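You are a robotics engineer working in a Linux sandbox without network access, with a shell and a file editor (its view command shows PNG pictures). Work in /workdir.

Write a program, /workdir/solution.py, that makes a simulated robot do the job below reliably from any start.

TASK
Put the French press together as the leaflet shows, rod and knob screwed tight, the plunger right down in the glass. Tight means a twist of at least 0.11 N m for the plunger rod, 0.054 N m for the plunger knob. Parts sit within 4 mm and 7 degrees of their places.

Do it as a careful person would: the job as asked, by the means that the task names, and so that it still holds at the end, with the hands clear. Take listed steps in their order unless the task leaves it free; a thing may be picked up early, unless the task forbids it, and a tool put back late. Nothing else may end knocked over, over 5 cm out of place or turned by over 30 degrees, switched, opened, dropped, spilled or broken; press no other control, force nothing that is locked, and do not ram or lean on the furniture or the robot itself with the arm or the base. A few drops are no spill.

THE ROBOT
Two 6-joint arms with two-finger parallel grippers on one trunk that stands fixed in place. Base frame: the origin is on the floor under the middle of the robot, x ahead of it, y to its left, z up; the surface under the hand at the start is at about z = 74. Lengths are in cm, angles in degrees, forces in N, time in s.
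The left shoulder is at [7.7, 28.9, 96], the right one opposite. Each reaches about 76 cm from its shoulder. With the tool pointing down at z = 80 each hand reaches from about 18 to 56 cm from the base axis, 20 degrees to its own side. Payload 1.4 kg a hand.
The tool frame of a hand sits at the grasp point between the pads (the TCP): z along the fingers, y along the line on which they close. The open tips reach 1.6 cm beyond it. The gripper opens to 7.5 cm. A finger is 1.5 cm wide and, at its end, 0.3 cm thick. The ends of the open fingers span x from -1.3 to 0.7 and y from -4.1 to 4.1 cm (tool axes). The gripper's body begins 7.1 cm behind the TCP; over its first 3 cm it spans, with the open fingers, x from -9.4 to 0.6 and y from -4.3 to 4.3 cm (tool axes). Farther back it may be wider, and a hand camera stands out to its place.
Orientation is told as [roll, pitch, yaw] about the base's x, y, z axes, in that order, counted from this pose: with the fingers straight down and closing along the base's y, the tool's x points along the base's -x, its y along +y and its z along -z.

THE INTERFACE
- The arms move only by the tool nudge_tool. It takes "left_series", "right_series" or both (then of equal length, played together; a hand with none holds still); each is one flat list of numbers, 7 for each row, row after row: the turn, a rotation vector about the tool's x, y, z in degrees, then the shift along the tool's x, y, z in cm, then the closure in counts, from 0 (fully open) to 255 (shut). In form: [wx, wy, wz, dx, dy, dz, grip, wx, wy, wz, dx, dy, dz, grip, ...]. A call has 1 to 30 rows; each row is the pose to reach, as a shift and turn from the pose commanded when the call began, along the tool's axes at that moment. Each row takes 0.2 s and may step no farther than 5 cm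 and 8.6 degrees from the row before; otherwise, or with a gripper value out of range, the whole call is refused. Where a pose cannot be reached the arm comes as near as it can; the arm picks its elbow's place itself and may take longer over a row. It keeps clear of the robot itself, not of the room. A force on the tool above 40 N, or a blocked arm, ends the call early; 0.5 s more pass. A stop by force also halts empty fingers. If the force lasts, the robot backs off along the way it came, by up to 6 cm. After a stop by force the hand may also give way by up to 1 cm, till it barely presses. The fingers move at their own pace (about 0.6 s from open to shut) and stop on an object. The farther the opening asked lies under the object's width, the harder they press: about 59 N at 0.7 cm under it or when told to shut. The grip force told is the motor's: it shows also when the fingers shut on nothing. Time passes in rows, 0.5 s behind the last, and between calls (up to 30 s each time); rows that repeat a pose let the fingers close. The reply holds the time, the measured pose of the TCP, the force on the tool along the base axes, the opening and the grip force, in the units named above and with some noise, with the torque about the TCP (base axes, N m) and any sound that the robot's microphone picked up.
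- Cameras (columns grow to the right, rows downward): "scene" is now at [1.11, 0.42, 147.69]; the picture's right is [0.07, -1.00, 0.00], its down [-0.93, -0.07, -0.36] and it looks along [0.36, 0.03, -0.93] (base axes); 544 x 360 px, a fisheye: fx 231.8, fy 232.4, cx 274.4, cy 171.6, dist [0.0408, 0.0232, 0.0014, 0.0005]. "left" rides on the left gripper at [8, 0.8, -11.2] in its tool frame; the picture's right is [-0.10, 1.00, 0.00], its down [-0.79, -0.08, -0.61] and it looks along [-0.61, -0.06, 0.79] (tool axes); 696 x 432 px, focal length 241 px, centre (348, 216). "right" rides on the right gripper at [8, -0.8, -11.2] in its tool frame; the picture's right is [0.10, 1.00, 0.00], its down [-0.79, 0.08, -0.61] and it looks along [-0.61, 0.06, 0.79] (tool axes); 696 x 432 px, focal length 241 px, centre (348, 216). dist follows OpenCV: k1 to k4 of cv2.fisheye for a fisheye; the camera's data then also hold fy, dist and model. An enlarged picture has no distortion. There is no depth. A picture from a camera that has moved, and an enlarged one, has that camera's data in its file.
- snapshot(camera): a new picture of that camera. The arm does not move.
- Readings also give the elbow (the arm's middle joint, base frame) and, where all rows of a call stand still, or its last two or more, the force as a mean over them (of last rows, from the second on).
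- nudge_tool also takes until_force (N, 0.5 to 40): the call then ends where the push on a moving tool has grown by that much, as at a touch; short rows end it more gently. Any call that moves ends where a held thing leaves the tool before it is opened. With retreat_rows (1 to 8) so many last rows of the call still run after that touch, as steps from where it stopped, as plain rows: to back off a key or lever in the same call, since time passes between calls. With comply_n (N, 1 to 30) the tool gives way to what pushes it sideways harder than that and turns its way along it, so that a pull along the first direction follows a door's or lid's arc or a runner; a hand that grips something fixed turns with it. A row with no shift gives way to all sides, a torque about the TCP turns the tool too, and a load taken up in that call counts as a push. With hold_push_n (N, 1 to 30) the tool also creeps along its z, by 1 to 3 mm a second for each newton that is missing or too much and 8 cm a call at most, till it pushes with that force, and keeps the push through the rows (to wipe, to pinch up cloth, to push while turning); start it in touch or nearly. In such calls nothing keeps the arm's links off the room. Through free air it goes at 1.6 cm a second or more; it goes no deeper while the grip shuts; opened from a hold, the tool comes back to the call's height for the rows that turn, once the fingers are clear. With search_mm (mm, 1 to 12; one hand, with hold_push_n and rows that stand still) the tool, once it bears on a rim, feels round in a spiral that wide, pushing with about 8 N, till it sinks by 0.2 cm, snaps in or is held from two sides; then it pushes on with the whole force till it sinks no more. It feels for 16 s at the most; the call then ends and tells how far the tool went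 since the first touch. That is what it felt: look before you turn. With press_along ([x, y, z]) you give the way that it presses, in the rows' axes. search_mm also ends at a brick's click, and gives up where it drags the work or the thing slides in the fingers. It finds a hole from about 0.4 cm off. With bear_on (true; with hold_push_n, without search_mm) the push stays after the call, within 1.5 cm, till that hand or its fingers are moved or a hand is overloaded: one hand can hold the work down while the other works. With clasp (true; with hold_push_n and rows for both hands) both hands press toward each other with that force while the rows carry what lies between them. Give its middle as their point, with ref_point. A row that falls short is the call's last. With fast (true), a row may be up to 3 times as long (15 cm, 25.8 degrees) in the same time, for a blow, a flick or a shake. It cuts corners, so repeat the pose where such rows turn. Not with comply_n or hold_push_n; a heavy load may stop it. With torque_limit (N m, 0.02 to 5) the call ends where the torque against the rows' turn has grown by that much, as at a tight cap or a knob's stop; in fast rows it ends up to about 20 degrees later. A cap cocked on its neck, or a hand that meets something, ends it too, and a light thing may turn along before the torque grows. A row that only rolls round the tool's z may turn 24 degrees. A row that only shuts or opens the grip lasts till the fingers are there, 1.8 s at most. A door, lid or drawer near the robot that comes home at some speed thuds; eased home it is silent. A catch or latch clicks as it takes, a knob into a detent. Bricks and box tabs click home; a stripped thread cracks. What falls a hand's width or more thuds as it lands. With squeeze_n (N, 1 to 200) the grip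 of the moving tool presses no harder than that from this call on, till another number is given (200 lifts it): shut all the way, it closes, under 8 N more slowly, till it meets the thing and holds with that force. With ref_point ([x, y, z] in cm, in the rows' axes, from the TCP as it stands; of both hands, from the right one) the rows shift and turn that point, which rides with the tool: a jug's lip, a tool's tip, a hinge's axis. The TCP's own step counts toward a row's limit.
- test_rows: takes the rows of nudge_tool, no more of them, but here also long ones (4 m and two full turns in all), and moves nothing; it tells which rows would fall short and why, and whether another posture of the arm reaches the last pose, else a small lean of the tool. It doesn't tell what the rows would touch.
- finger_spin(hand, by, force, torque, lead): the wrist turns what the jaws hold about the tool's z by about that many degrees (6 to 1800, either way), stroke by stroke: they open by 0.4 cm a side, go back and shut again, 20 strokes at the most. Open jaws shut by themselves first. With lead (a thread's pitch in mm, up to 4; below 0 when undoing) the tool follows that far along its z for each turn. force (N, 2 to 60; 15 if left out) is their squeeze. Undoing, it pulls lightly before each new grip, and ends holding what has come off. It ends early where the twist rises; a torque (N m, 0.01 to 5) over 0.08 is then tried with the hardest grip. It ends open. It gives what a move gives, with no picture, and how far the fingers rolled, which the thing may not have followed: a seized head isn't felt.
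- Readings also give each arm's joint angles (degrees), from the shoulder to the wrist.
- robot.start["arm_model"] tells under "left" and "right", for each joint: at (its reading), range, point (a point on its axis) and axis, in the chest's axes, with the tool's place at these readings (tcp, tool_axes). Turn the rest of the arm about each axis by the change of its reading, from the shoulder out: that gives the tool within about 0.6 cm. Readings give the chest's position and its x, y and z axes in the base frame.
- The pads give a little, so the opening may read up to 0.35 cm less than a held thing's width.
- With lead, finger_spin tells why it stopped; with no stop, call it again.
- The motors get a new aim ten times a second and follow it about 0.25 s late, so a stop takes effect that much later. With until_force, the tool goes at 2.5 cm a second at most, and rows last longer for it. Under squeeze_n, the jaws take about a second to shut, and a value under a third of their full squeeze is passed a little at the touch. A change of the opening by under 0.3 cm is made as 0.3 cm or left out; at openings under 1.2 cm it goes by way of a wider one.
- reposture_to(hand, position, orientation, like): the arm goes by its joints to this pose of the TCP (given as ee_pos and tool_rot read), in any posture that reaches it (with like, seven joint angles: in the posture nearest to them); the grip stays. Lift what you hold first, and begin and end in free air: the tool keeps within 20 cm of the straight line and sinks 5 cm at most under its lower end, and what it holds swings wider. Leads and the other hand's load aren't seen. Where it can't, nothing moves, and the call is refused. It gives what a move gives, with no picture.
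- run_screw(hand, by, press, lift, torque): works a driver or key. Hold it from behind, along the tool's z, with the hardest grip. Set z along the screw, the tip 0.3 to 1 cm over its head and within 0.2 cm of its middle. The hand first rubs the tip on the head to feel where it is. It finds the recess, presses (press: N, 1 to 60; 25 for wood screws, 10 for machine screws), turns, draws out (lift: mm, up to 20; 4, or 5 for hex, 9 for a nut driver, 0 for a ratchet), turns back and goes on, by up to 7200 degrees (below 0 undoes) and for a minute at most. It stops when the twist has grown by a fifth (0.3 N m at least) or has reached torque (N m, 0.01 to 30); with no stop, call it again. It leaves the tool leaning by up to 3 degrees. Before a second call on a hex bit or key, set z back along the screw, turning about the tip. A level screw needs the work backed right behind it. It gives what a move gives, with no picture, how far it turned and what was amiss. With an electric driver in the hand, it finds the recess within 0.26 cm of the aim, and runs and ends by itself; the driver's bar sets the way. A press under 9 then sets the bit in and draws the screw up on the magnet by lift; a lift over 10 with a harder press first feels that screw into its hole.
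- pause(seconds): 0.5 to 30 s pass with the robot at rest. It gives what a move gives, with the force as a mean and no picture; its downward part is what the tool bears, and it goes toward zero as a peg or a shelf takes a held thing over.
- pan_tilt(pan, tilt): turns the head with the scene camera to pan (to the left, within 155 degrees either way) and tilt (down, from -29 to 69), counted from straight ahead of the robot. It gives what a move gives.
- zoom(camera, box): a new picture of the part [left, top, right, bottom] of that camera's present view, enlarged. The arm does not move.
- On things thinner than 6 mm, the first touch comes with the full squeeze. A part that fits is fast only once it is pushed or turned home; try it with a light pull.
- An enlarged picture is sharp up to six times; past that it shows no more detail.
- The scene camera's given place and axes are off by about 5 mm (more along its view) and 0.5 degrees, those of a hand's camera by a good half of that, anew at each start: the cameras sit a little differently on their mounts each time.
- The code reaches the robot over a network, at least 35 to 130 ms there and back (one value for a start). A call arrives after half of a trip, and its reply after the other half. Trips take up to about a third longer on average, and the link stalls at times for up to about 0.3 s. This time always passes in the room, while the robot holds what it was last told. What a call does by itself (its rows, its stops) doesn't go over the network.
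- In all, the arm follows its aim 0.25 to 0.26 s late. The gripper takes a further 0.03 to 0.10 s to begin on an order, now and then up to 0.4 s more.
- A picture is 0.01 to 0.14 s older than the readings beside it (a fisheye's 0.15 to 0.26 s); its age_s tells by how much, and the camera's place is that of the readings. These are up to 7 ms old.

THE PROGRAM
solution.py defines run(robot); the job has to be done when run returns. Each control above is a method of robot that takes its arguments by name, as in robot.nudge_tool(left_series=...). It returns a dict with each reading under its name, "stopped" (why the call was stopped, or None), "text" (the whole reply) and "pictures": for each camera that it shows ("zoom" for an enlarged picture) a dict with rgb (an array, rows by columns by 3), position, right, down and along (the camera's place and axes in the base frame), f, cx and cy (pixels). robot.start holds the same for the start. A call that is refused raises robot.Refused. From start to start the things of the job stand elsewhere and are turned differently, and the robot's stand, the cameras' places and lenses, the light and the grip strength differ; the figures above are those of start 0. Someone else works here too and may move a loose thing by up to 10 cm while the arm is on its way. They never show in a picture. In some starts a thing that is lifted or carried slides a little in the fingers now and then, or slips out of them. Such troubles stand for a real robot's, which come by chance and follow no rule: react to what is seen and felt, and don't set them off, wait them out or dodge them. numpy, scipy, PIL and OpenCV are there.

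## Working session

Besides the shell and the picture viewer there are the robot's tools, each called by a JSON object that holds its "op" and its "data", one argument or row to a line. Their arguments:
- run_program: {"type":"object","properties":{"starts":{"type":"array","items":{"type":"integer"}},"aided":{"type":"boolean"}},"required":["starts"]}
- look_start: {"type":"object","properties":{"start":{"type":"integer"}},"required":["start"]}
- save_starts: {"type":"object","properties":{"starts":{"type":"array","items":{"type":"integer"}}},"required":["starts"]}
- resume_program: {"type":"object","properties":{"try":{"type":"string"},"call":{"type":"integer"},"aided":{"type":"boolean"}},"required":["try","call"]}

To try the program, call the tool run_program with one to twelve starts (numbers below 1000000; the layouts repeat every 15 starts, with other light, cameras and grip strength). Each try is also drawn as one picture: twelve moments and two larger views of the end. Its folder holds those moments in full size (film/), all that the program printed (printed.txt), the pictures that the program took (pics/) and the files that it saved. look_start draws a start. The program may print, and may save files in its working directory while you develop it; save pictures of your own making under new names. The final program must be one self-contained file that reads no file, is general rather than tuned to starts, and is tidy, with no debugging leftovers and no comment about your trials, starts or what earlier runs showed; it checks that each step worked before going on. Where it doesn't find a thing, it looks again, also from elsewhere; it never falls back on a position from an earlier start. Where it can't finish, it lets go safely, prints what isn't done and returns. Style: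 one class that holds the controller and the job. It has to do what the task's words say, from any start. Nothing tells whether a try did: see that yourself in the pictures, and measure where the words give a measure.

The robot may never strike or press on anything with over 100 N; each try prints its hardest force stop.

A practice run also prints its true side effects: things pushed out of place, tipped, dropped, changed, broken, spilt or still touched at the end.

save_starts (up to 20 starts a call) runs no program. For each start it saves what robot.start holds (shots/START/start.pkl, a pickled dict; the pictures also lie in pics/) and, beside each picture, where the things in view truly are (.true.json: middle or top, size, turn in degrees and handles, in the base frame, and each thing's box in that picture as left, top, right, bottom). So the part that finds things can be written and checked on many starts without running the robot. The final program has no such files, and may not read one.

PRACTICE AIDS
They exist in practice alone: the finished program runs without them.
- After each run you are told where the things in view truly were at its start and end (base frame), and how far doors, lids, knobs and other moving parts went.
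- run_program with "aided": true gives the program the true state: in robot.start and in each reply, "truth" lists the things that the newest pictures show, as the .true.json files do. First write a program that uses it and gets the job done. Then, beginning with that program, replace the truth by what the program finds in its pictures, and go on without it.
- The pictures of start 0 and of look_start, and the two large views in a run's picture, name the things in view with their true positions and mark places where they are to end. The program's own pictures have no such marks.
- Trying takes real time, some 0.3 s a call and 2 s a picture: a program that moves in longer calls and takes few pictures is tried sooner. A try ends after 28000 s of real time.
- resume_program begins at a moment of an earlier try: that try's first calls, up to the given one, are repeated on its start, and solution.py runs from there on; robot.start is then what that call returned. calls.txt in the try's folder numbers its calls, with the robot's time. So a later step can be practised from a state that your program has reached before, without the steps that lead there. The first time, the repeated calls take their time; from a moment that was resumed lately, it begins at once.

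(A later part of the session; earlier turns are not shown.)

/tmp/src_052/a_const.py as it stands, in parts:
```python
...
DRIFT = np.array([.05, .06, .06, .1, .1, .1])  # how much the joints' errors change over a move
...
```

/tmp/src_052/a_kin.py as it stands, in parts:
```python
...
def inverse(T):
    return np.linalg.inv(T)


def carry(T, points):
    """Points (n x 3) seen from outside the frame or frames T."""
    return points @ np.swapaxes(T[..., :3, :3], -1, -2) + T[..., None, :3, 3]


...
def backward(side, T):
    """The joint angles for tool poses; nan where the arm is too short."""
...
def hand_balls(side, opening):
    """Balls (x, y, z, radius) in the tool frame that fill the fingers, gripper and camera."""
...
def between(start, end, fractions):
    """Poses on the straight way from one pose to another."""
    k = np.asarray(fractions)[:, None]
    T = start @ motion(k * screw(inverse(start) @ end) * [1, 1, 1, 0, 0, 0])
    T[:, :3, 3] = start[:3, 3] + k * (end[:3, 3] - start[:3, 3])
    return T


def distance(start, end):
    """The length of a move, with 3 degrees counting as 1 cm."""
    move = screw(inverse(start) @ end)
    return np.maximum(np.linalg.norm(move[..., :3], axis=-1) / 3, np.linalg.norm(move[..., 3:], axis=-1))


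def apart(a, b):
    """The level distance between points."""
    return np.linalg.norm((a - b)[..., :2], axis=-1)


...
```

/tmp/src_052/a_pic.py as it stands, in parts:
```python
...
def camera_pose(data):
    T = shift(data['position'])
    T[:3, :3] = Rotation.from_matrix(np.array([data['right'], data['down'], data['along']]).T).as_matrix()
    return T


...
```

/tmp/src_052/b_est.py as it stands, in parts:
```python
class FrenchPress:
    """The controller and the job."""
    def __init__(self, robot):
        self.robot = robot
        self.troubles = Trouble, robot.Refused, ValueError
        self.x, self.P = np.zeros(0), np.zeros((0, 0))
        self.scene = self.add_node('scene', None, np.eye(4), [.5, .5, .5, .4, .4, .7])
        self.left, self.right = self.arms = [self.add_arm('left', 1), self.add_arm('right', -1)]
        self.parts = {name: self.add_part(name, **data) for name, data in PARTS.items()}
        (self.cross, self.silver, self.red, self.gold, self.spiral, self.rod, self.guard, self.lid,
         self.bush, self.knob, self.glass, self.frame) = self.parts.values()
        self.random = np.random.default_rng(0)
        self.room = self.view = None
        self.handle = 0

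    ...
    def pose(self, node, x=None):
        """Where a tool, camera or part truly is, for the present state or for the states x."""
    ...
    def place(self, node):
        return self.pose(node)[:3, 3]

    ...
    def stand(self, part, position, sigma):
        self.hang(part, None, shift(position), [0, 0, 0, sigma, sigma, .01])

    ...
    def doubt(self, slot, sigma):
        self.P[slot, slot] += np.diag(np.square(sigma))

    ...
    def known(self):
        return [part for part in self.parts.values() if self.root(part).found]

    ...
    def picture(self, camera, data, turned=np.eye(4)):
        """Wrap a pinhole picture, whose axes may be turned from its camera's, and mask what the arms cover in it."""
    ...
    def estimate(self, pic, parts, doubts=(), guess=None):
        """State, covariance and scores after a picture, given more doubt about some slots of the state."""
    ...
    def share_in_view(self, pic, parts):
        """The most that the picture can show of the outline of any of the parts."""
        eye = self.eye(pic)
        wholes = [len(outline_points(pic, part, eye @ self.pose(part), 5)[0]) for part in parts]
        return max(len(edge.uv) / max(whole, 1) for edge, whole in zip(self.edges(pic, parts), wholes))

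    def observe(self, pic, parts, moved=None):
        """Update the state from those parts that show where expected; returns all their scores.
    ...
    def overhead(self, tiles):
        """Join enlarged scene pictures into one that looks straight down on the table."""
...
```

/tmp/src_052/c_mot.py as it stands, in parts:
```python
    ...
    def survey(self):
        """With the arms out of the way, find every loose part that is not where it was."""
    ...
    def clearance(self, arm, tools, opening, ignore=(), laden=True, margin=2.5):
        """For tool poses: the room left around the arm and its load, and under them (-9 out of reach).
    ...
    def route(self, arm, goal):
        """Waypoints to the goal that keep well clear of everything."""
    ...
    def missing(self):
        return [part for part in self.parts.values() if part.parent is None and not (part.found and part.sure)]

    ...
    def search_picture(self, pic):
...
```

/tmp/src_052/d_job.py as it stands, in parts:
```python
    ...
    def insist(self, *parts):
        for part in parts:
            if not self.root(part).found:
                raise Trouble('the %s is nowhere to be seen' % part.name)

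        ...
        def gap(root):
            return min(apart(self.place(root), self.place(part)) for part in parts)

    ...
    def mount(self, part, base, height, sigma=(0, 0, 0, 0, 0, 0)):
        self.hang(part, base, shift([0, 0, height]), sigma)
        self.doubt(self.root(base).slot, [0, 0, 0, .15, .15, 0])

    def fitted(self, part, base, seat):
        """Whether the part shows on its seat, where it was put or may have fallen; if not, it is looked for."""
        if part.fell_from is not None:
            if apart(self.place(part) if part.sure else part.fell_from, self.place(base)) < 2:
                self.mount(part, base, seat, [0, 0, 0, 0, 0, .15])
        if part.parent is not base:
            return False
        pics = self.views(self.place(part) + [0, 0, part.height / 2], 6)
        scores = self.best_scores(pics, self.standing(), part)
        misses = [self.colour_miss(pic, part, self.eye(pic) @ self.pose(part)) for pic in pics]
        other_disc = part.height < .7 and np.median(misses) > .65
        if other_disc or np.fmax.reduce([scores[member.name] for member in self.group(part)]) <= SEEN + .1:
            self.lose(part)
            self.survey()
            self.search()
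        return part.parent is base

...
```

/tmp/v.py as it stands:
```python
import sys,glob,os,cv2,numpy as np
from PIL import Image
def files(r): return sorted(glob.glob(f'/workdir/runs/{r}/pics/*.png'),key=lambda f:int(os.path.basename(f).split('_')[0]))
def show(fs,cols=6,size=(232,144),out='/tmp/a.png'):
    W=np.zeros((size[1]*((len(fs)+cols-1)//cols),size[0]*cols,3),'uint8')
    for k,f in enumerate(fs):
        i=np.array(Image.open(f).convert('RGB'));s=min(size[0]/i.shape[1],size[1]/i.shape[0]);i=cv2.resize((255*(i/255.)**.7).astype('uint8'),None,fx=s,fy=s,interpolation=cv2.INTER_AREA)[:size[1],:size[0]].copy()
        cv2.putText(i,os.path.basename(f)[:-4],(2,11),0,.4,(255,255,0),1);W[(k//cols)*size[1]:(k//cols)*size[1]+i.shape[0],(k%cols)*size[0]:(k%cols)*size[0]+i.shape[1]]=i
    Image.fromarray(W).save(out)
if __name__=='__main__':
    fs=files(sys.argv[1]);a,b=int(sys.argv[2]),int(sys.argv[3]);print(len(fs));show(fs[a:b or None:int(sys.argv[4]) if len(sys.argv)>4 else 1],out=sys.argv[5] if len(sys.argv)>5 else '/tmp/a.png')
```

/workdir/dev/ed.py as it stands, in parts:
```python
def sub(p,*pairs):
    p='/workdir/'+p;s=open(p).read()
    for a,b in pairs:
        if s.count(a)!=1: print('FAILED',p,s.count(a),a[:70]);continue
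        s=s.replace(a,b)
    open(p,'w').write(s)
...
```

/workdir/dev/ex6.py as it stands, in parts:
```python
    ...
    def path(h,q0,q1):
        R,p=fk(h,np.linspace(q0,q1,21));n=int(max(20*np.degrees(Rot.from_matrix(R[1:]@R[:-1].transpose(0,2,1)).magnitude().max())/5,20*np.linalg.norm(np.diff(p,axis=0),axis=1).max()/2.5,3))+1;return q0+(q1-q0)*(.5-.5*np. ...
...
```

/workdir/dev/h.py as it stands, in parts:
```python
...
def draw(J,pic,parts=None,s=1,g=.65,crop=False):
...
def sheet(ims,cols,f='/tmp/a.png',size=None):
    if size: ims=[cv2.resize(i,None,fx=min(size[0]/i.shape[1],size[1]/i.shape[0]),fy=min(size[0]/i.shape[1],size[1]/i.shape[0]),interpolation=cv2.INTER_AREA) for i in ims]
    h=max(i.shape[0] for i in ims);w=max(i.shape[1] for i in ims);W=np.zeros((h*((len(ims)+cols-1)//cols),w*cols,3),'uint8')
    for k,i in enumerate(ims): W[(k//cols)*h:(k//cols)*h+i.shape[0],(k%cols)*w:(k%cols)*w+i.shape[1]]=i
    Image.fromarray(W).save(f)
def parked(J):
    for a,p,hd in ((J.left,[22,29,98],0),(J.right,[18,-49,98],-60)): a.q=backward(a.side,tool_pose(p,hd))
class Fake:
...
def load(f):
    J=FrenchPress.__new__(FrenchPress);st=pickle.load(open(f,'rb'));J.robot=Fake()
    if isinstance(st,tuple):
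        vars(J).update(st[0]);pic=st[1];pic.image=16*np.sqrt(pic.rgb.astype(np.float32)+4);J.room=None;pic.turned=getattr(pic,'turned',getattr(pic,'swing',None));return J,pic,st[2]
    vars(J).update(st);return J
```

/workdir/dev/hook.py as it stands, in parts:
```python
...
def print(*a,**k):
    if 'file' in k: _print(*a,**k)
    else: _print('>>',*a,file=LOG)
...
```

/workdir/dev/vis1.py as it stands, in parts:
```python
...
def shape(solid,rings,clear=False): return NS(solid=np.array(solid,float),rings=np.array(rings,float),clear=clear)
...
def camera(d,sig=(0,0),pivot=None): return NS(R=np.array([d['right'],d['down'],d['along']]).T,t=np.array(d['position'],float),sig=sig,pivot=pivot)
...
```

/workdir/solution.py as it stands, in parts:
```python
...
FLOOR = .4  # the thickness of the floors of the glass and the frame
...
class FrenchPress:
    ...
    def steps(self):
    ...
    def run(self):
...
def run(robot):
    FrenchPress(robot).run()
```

View /tmp/a.png

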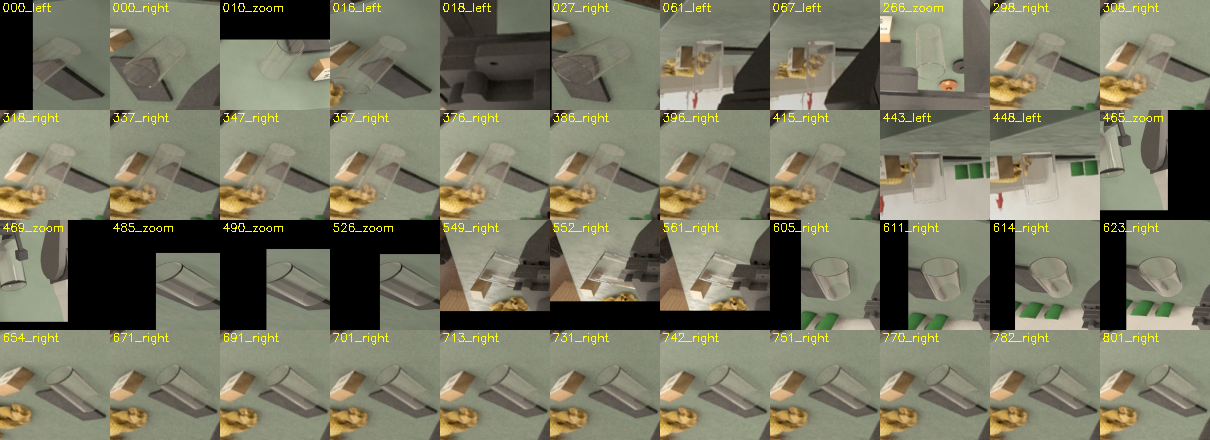

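View /tmp/c.png

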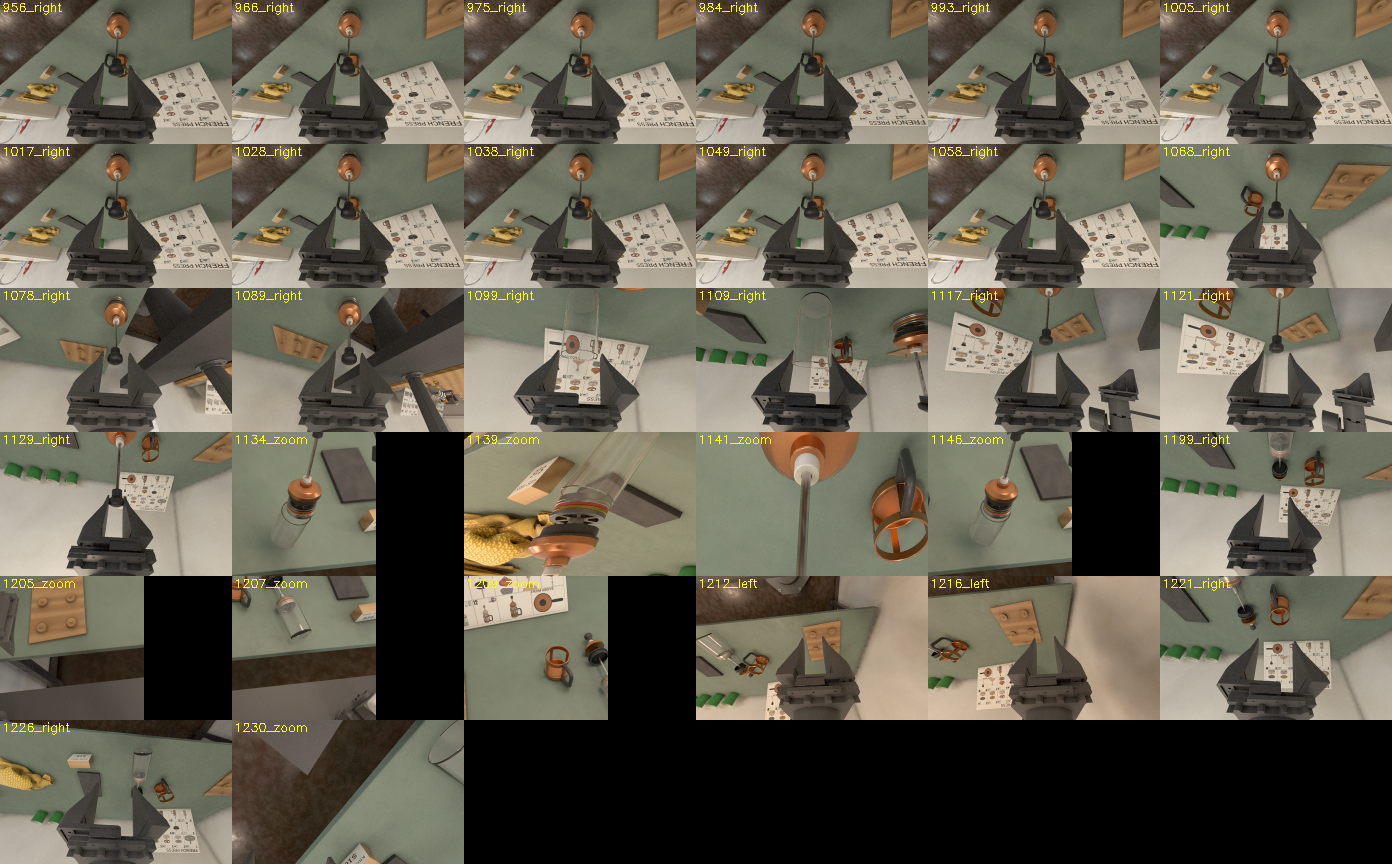

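View /workdir/runs/052_start2011/film.png

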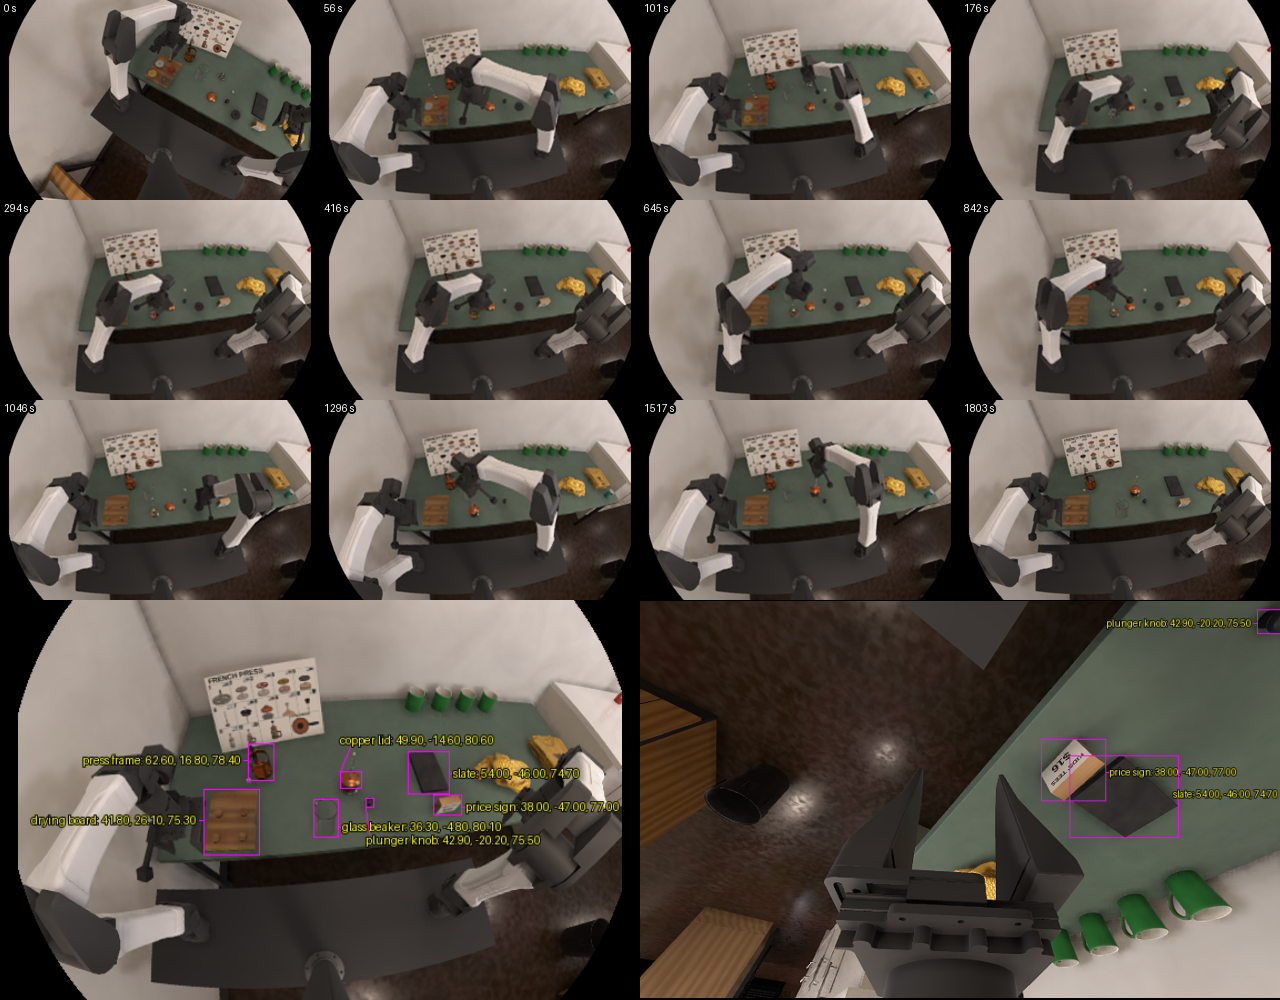

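```bash
cd /workdir; python3 - <<'E'
exec(open('/workdir/dev/ed.py').read())
sub('src/b_est.py',("Trouble, robot.Refused, ValueError","Trouble, robot.Refused, ValueError, LookupError"))
sub('src/d_job.py',("""if not, it is looked for.\"\"\"
""","""if not, it is looked for.\"\"\"
        self.insist(base)
"""))
E
dev/final.sh | tr '\n' ' '; echo; tail -82 runs/052_start2017/calls.txt | awk '{printf "%s:%.1f%s ", substr($4,1,1), $2-p, ""; p=$2}' | cut -c1-620; echo; grep -n -A16 "def insert" /tmp/src_050/d_job.py | cut -c1-120
cat > /tmp/x.py <<'E'
exec(open('/workdir/dev/h.py').read())
def data(f):
    d=json.load(open(f[:-4]+'.json'));d['rgb']=np.array(Image.open(f).convert('RGB'));return d
def tiles(r):
    fs=sorted(glob.glob(f'/workdir/runs/{r}/pics/*.png'),key=lambda f:int(os.path.basename(f).split('_')[0]));n=[int(os.path.basename(f).split('_')[0]) for f in fs]
    out=[];i=0
    while i+5<len(fs):
        if n[i+5]-n[i]==5 and all('zoom' in f for f in fs[i:i+6]) and len({tuple(json.load(open(f[:-4]+'.json'))['position']) for f in fs[i:i+6]})==1: out.append((n[i],fs[i:i+6]));i+=6
        else: i+=1
    return out
if __name__=='__main__':
    ims=[]
    for r,k in (('052_start2021',[0]),('052_start2011',[0,1,2,3,-1])):
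        T=tiles(r);print(r,[n for n,_ in T])
        for j in k:
            J=FrenchPress(Fake());parked(J);t=[data(f) for f in T[j][1]];pic=J.overhead(t)
            if j==0:
                J.park_both=lambda:None;J.scene_zoom=lambda *a:None;J.overhead=lambda t:pic;J.survey()
                print([(p.name[:7],int(p.found),int(p.sure),*J.place(p)[:2].round().tolist()) for p in (J.glass,J.bush,J.guard,J.frame)])
            im=draw(J,pic) if j==0 else (255*(pic.rgb/255.)**.65).astype('uint8');ims.append(im[250:750,350:1080])
    sheet(ims,3,size=(460,320))
E
OMP_NUM_THREADS=1 timeout 120 python3 /tmp/x.py
```

```text
1950 solution.py 018597cb63ada90cdbd5da9822bc8127  solution.py unused ['__init__'] ['BORDER_REPLICATE'] undefined set() no attr set() 
n:2255.1 n:3.0 n:2.9 n:3.0 n:2.9 n:2.9 n:3.0 n:2.9 n:2.4 n:2.7 n:3.0 n:2.9 n:2.4 n:2.7 n:3.0 n:2.9 n:2.4 n:2.7 n:3.0 n:2.9 n:2.4 n:2.7 n:2.9 n:3.0 n:2.4 n:2.7 n:3.0 n:2.9 n:2.4 n:2.7 n:3.0 n:2.9 n:2.3 n:2.8 n:2.9 n:3.0 n:2.3 n:2.8 n:2.9 n:3.0 n:2.3 n:2.7 n:3.0 n:2.9 n:2.4 n:2.7 n:3.0 n:2.9 n:1.2 s:0.1 z:0.6 n:1.9 n:4.8 n:1.9 n:5.6 z:0.0 z:0.1 z:0.0 z:0.1 z:0.0 z:0.1 n:5.7 s:0.1 n:6.3 s:0.0 n:7.3 s:0.1 n:5.0 n:5.4 s:0.0 n:6.2 s:0.0 n:5.5 s:0.1 n:8.4 n:1.1 s:0.1 n:6.0 n:2.6 z:0.0 z:0.1 z:0.1 

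473:    def insert(self, part, leans, force, base, dip, short):
474-        """Take a part and sink it, with all that it is joined to, to the floor of the base."""
475-        root = self.root(part)
476-        arm, site = self.take(part, leans, force, base, FLOOR, dip)
477-        self.carry_to(arm, site)
478-        self.dip_in(arm, base, dip, short)
479-        for _ in range(3):
480-            self.sink(arm, self.offset(root, base)[2] - FLOOR + .3)
481-            height = self.offset(root, base)[2]
482-            if height < FLOOR + .6:
483-                break
484-            self.glide(arm, self.over(arm, base, height + .5), 3)
485-        if height > FLOOR + 2.5:
486-            raise Trouble('the %s sticks in the %s' % (root.name, base.name))
487-        self.release(arm, part)
488-        self.mount(root, base, FLOOR, [0, 0, 0, 0, 0, .3])
489-        return arm
052_start2021 [858, 907, 933, 959]
[('glass b', 0, 0, 76.0, 12.0), ('guide b', 1, 0, 78.0, 10.0), ('splash ', 0, 0, 39.0, 39.0), ('press f', 1, 1, 52.0, -12.0)]
052_start2011 [8, 679, 690, 744, 801, 824]
[('glass b', 1, 0, 48.0, 2.0), ('guide b', 1, 1, 51.0, -23.0), ('splash ', 1, 1, 37.0, -30.0), ('press f', 1, 1, 59.0, 15.0)]
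```

View /tmp/a.png

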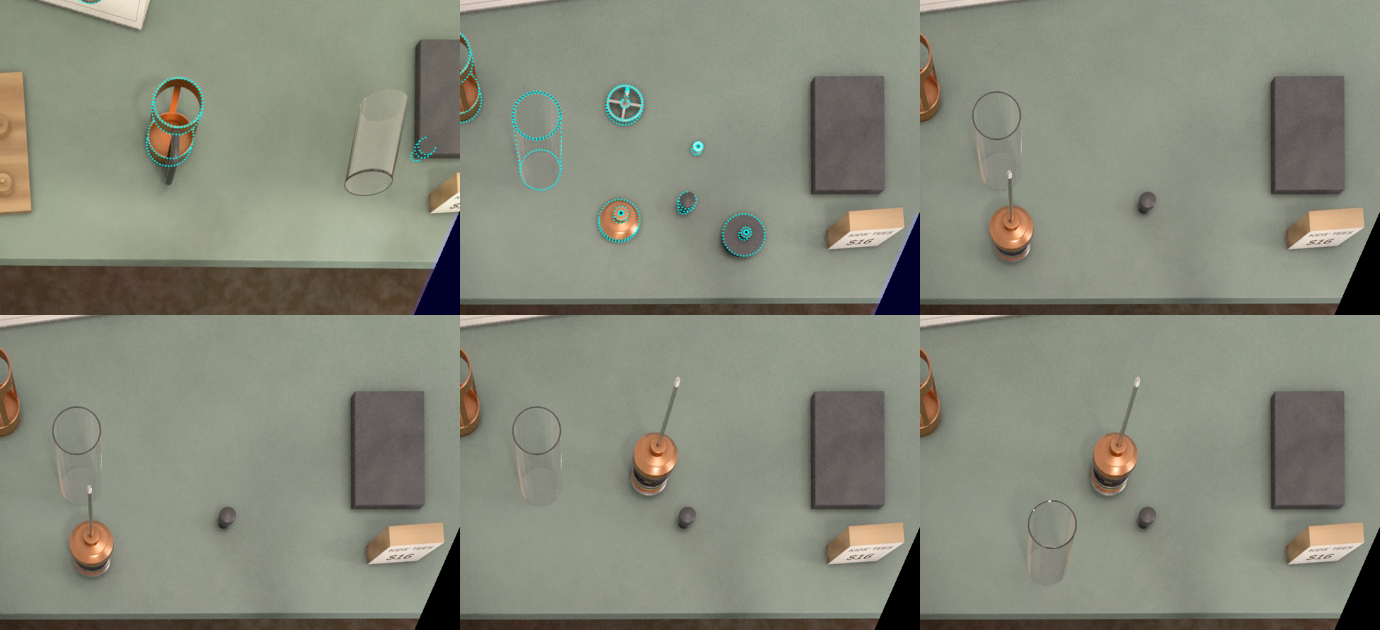

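```bash
cd /workdir; cat > /tmp/y.py <<'E'
exec(open('/tmp/x.py').read().split("if __name__=='__main__':\n    ims")[0]);exec(open('/tmp/v.py').read().split("if __name__")[0])
num=lambda f:int(os.path.basename(f).split('_')[0])
fs=[f for f in files('052_start2011') if 625<num(f)<679][-8:]+[f for f in files('052_start2021') if 448<num(f)<470][:4]+[f for f in files('052_start2017') if 1141<num(f)<1202][:4]
show(fs,4,(330,205),'/tmp/c.png')
t=[f for f in files('052_start2021') if 'zoom' in f][:6];print([num(f) for f in t])
J=FrenchPress(Fake());parked(J);pic=J.overhead([data(f) for f in t]);J.park_both=lambda:None;J.scene_zoom=lambda *a:None;J.overhead=lambda t:pic;J.survey()
print([(p.name[:7],int(p.found),int(p.sure),*J.place(p)[:2].round().tolist()) for p in (J.glass,J.bush,J.guard,J.frame)]);sheet([draw(J,pic)[200:750,450:1080]],1)
print([num(f) for f in files('052_start2021')][:24])
E
OMP_NUM_THREADS=1 timeout 100 python3 /tmp/y.py; awk '$1>=612&&$1<=650{printf "%s%s:%.1f ", $1, substr($4,1,1), $2-p} {p=$2}' runs/052_start2011/calls.txt
```

```text
[8, 9, 10, 11, 12, 13]
[('glass b', 1, 0, 45.0, -44.0), ('guide b', 1, 1, 54.0, -19.0), ('splash ', 1, 1, 59.0, -31.0), ('press f', 1, 1, 52.0, -12.0)]
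[0, 0, 0, 2, 8, 9, 10, 11, 12, 13, 16, 18, 21, 27, 30, 33, 39, 46, 50, 58, 61, 67, 72, 76]
612n:3.0 613n:3.0 614n:3.2 615n:1.1 616n:2.9 617s:0.1 618z:0.5 619n:2.7 620n:6.7 621n:4.2 622z:0.1 623z:0.1 624z:0.1 625z:0.1 626z:0.2 627z:0.0 628n:5.4 629z:0.1 630z:0.1 631z:0.1 632n:6.8 633z:0.1 634z:0.1 635z:0.1 636z:0.1 637z:0.1 638z:0.1 639n:4.7 640s:0.1 641n:4.3 642s:0.1 643n:3.9 644s:0.1 645n:6.9 646n:1.0 647s:0.1 648n:3.5 649n:6.6 650n:2.0 
```

View /tmp/c.png

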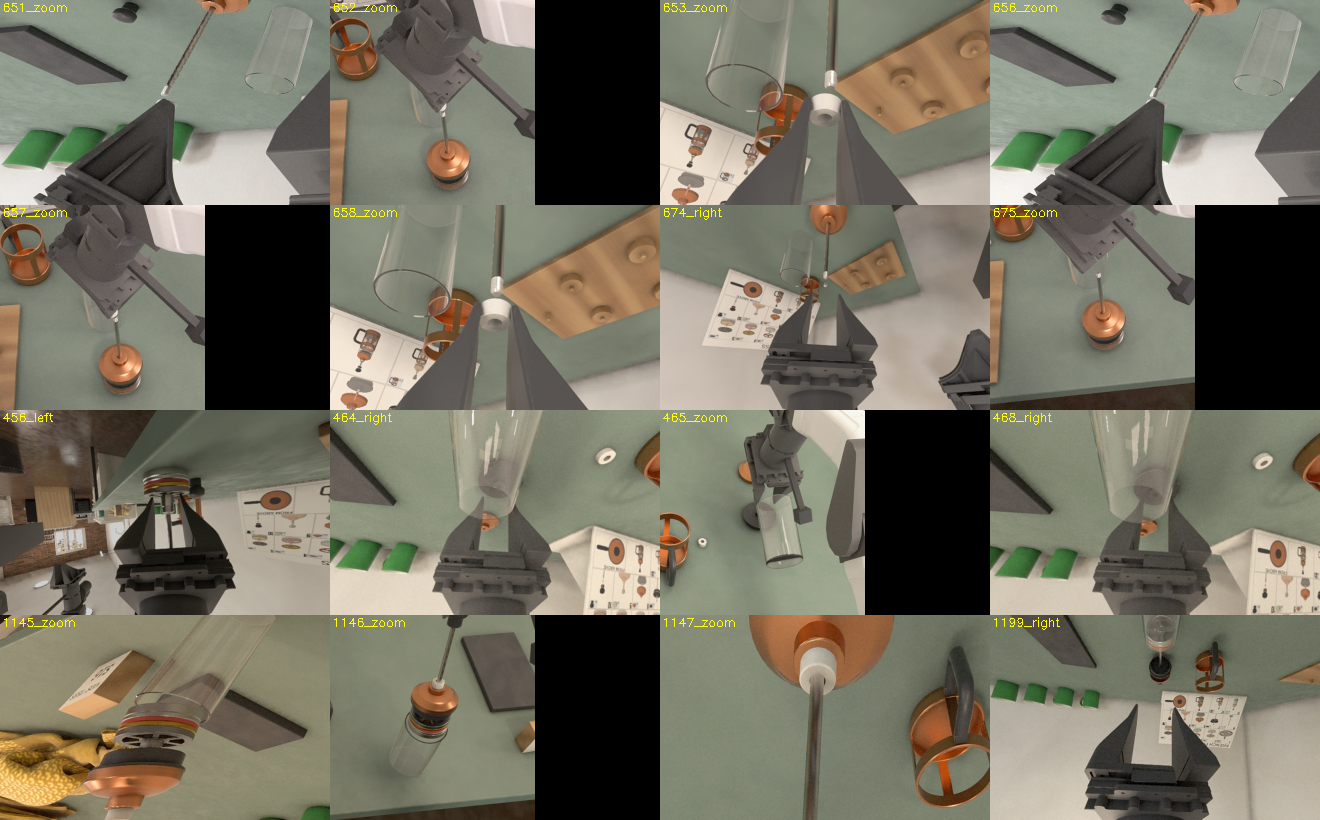

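View /tmp/a.png

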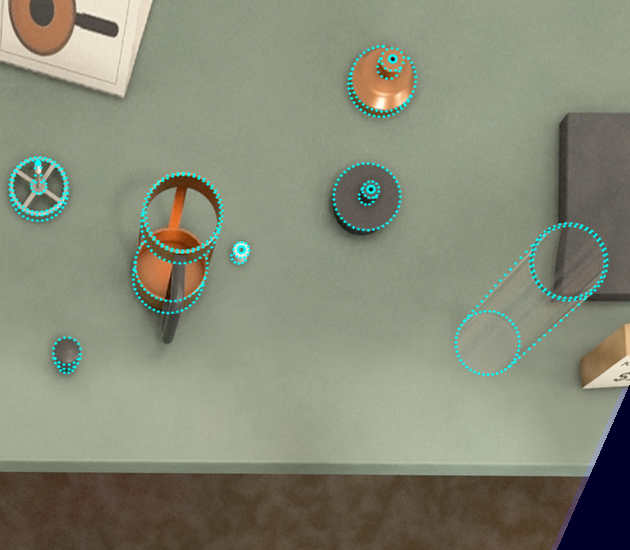

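```bash
cd /workdir; cat > /tmp/z.py <<'E'
exec(open('/tmp/x.py').read().split("if __name__=='__main__':\n    ims")[0]);exec(open('/tmp/v.py').read().split("if __name__")[0])
num=lambda f:int(os.path.basename(f).split('_')[0]);F=files('052_start2021');N={num(f):f for f in F}
d=data(N[852]);h,w=d['rgb'].shape[:2];ray=np.array(d['along'])+np.array(d['right'])*(w/2-d['cx'])/d['f']+np.array(d['down'])*(h/2-d['cy'])/d['f'];print('believed glass ~',np.array(d['position'])+ray*(88.3-d['position'][2])/ray[2])
R=Fake();R.start=dict(R.start,pictures={k:data(f'runs/052_start2021/pics/000_{k}.png') for k in('left','right','scene')})
J=FrenchPress(Fake());parked(J);pic=J.overhead([data(N[n]) for n in range(8,14)]);J.park_both=lambda:None;J.scene_zoom=lambda *a:None;J.overhead=lambda t:pic;J.survey();print('missing',[p.name for p in J.missing()])
for n in (16,18,21,27,30,33,39,46,50,58,61,67,72,464,468):
    arm=J.left if 'left' in N[n] else J.right;d=data(N[n])
    if 'zoom' in N[n]: continue
    T=camera_pose(d)@inverse(arm.camera.rest);parked(J);arm.q=backward(arm.side,T);arm.opening=7.5
    if n<=58:
        pic=J.picture(arm.camera,d);J.doubt(arm.zeros,DRIFT)
        if n<=33: J.observe(pic,[arm.fingers]);sc=J.observe(pic,J.known())
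        else: sc=copy_sc=J.estimate(pic,[J.glass]).scores if J.glass.found else None;J.search_picture(pic);sc={'glass beaker':sc}
        print(n,arm.name,T[:3,3].round(),sc.get('glass beaker'),J.glass.found,J.glass.sure,J.place(J.glass)[:2],'share %.2f'%J.share_in_view(pic,[J.glass]),[p.name[:7] for p in J.missing()])
    elif n>400: print(n,'tool',J.place(arm),'cam',J.place(arm.camera))
E
OMP_NUM_THREADS=1 timeout 150 python3 /tmp/z.py
```

```text
believed glass ~ [ 47.17 -46.31  88.3 ]
missing ['glass beaker']
16 left [30. 12. 98.] 0.6119562960105929 True False [ 45.15 -43.83] share 1.00 ['glass b']
18 left [28. 20. 99.] nan True False [ 44.9 -43.8] share 0.00 ['glass b']
21 left [30. -0. 98.] nan True False [ 45.16 -43.75] share 0.00 ['glass b']
27 right [ 30. -12.  98.] 0.49584435916251424 True False [ 45.17 -43.54] share 0.95 ['glass b']
30 right [ 28. -20.  99.] 0.4315871485327499 True False [ 45.5  -43.55] share 0.28 ['glass b']
33 right [30.  1. 98.] 0.4857171969878846 True False [ 45.6  -43.54] share 0.86 ['glass b']
39 left [28. 22. 99.] [0.68] True True [ 45.71 -43.59] share 0.35 []
46 left [60.  2. 81.] [nan] True True [ 45.76 -43.57] share 0.00 []
50 left [60.  2. 79.] [nan] True True [ 45.75 -43.58] share 0.00 []
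58 left [60.  2. 80.] [nan] True True [ 45.76 -43.58] share 0.00 []
464 tool [ 59.48 -30.84  80.16] cam [ 48.61 -32.03  88.78]
468 tool [ 59.02 -30.51  79.09] cam [ 48.22 -31.6   87.81]
```

```bash
cd /workdir; python3 - <<'E'
s=open('/tmp/z.py').read().replace("print(n,arm.name,T","0 and print(n,arm.name,T").replace("print('believed","0 and print('believed")
s+='''
goal=T if 0 else None
parked(J);J.right.q=backward(-1,camera_pose(data(N[464]))@inverse(J.right.camera.rest));goal=J.pose(J.right);parked(J)
J.stand(J.cross,[33,0,74],.1)
for p,h in((J.silver,.8),(J.red,1.2),(J.gold,1.6),(J.spiral,2),(J.rod,2.55)): J.mount(p,J.cross,h)
for k in('park_both','scene_zoom','overhead','robot','troubles'): vars(J).pop(k)
pickle.dump((vars(J),goal),open('/tmp/st2021.pkl','wb'))
print([(n,N[n].split('_')[-1]) for n in N if 440<n<470])
'''
open('/tmp/z2.py','w').write(s)
E
OMP_NUM_THREADS=1 timeout 100 python3 /tmp/z2.py | tail -1
cat > /tmp/r.py <<'E'
exec(open('/workdir/dev/h.py').read())
st,goal=pickle.load(open('/tmp/st2021.pkl','rb'));J=FrenchPress.__new__(FrenchPress);vars(J).update(st);a=J.right;a.opening=3.4
g=J.place(J.glass);print('ends',J.clearance(a,np.array([J.pose(a),goal]),a.opening));out=[];t0=time.time()
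for seed in range(14):
    J.random=np.random.default_rng(seed);P=[J.pose(a)]+J.route(a,goal);W=np.vstack([between(p,q,np.linspace(0,1,60)) for p,q in zip(P,P[1:])])
    B=hand_balls(-1,a.opening);c=carry(W,B[:,:3]);gap=np.hypot(np.maximum(apart(c,g)-3.25,0),np.maximum(c[...,2]-86.2,0))-B[:,3]
    out.append('%d:%.1f/%d'%(len(P)-1,gap.min(),sum(distance(p,q) for p,q in zip(P,P[1:]))))
print(*out,'t %.1f'%((time.time()-t0)/14))
E
OMP_NUM_THREADS=1 timeout 100 python3 /tmp/r.py; awk '$1>=425&&$1<=445{printf "%s%s:%.1f ", $1, substr($4,1,1), $2-p} {p=$2}' runs/052_start2021/calls.txt
```

```text
[(443, 'left.png'), (444, 'zoom.png'), (448, 'left.png'), (456, 'left.png'), (464, 'right.png'), (465, 'zoom.png'), (468, 'right.png'), (469, 'zoom.png')]
ends (array([10.01,  2.36]), array([22.35,  4.56]))
3:7.1/56 3:7.1/51 4:6.3/53 3:7.1/55 3:4.4/51 3:5.4/52 3:3.8/49 3:6.9/51 3:7.1/53 2:5.9/50 3:7.1/52 3:6.3/50 3:7.1/51 3:7.1/52 t 0.1
425z:0.4 426z:0.1 427z:0.1 428n:7.2 429n:2.4 430s:0.0 431n:2.9 432n:2.6 433n:1.8 434z:0.0 435z:0.1 436z:0.1 437n:4.2 438n:2.8 439z:0.0 440z:0.1 441z:0.0 442n:6.6 443n:2.9 444n:3.0 445n:2.9 
```

```bash
cd /workdir; dev/final.sh | tr '\n' ' '; echo; diff /tmp/solution_052.py solution.py; grep -n -i -E "open\(|pickle|truth|imwrite|debug|trial|DROPS" solution.py | cut -c1-110
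cat > /tmp/f.py <<'E'
import pickle,runpy,numpy as np
G=runpy.run_path('/workdir/solution.py');globals().update({k:v for k,v in G.items() if not k.startswith('__')})
class Robot:
    class Refused(Exception): pass
    start=pickle.load(open('/workdir/shots/0/start.pkl','rb'))
J=FrenchPress(Robot());st,_=pickle.load(open('/tmp/st2021.pkl','rb'));vars(J).update(st)
J.mount(J.cross,J.glass,FLOOR);J.glass.found=False
J.survey=J.search=J.park_both=lambda:None;S=J.steps()[15:];J.steps=lambda:S;J.run()
E
timeout 60 python3 /tmp/f.py | uniq -c
```

```text
1950 solution.py 018597cb63ada90cdbd5da9822bc8127  solution.py unused ['__init__'] ['BORDER_REPLICATE'] undefined set() no attr set() 
461c461
<         self.troubles = Trouble, robot.Refused, ValueError
---
>         self.troubles = Trouble, robot.Refused, ValueError, LookupError
1580a1581
>         self.insist(base)
650:            trials = best + step * grid(*[np.arange(-k, k + 1) for k in np.round(span / step)])
651:            score = edge_match(pic, pixels(self.x + trials @ ways), normal[some], int(.7 * step + .5))
652:            best = trials[np.argmax(score * (1 - .015 * ((trials / sigma) ** 2).sum(1)))]
      5 Trouble: the glass beaker is nowhere to be seen.
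      1 Stopped at "plunger into the glass": it went wrong 5 times.
      1 Not done: plunger into the glass; glass into the frame, and all parts home.
```

View /workdir/runs/052_start2014/film.png

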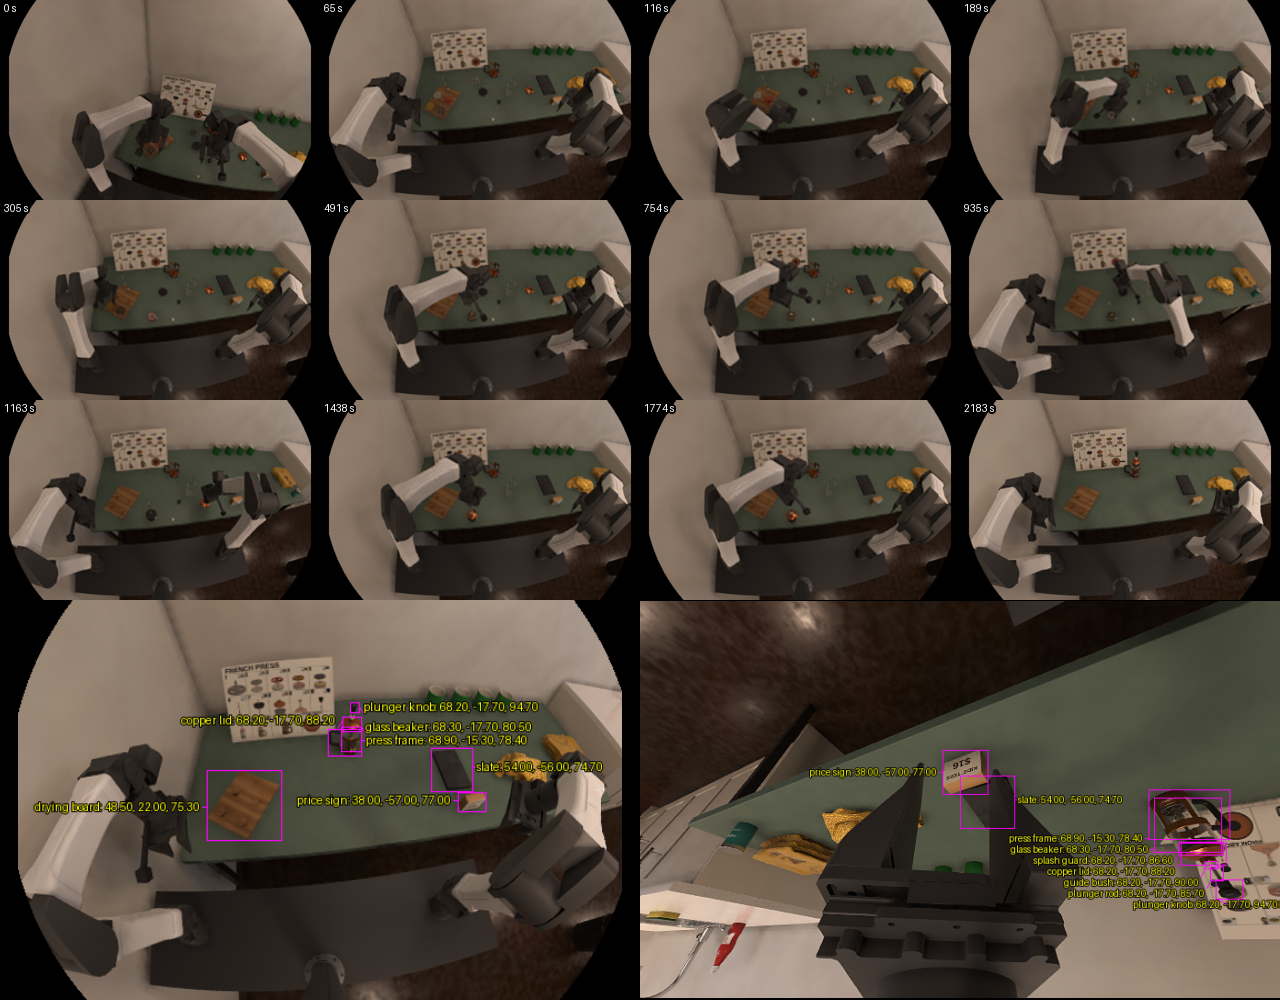

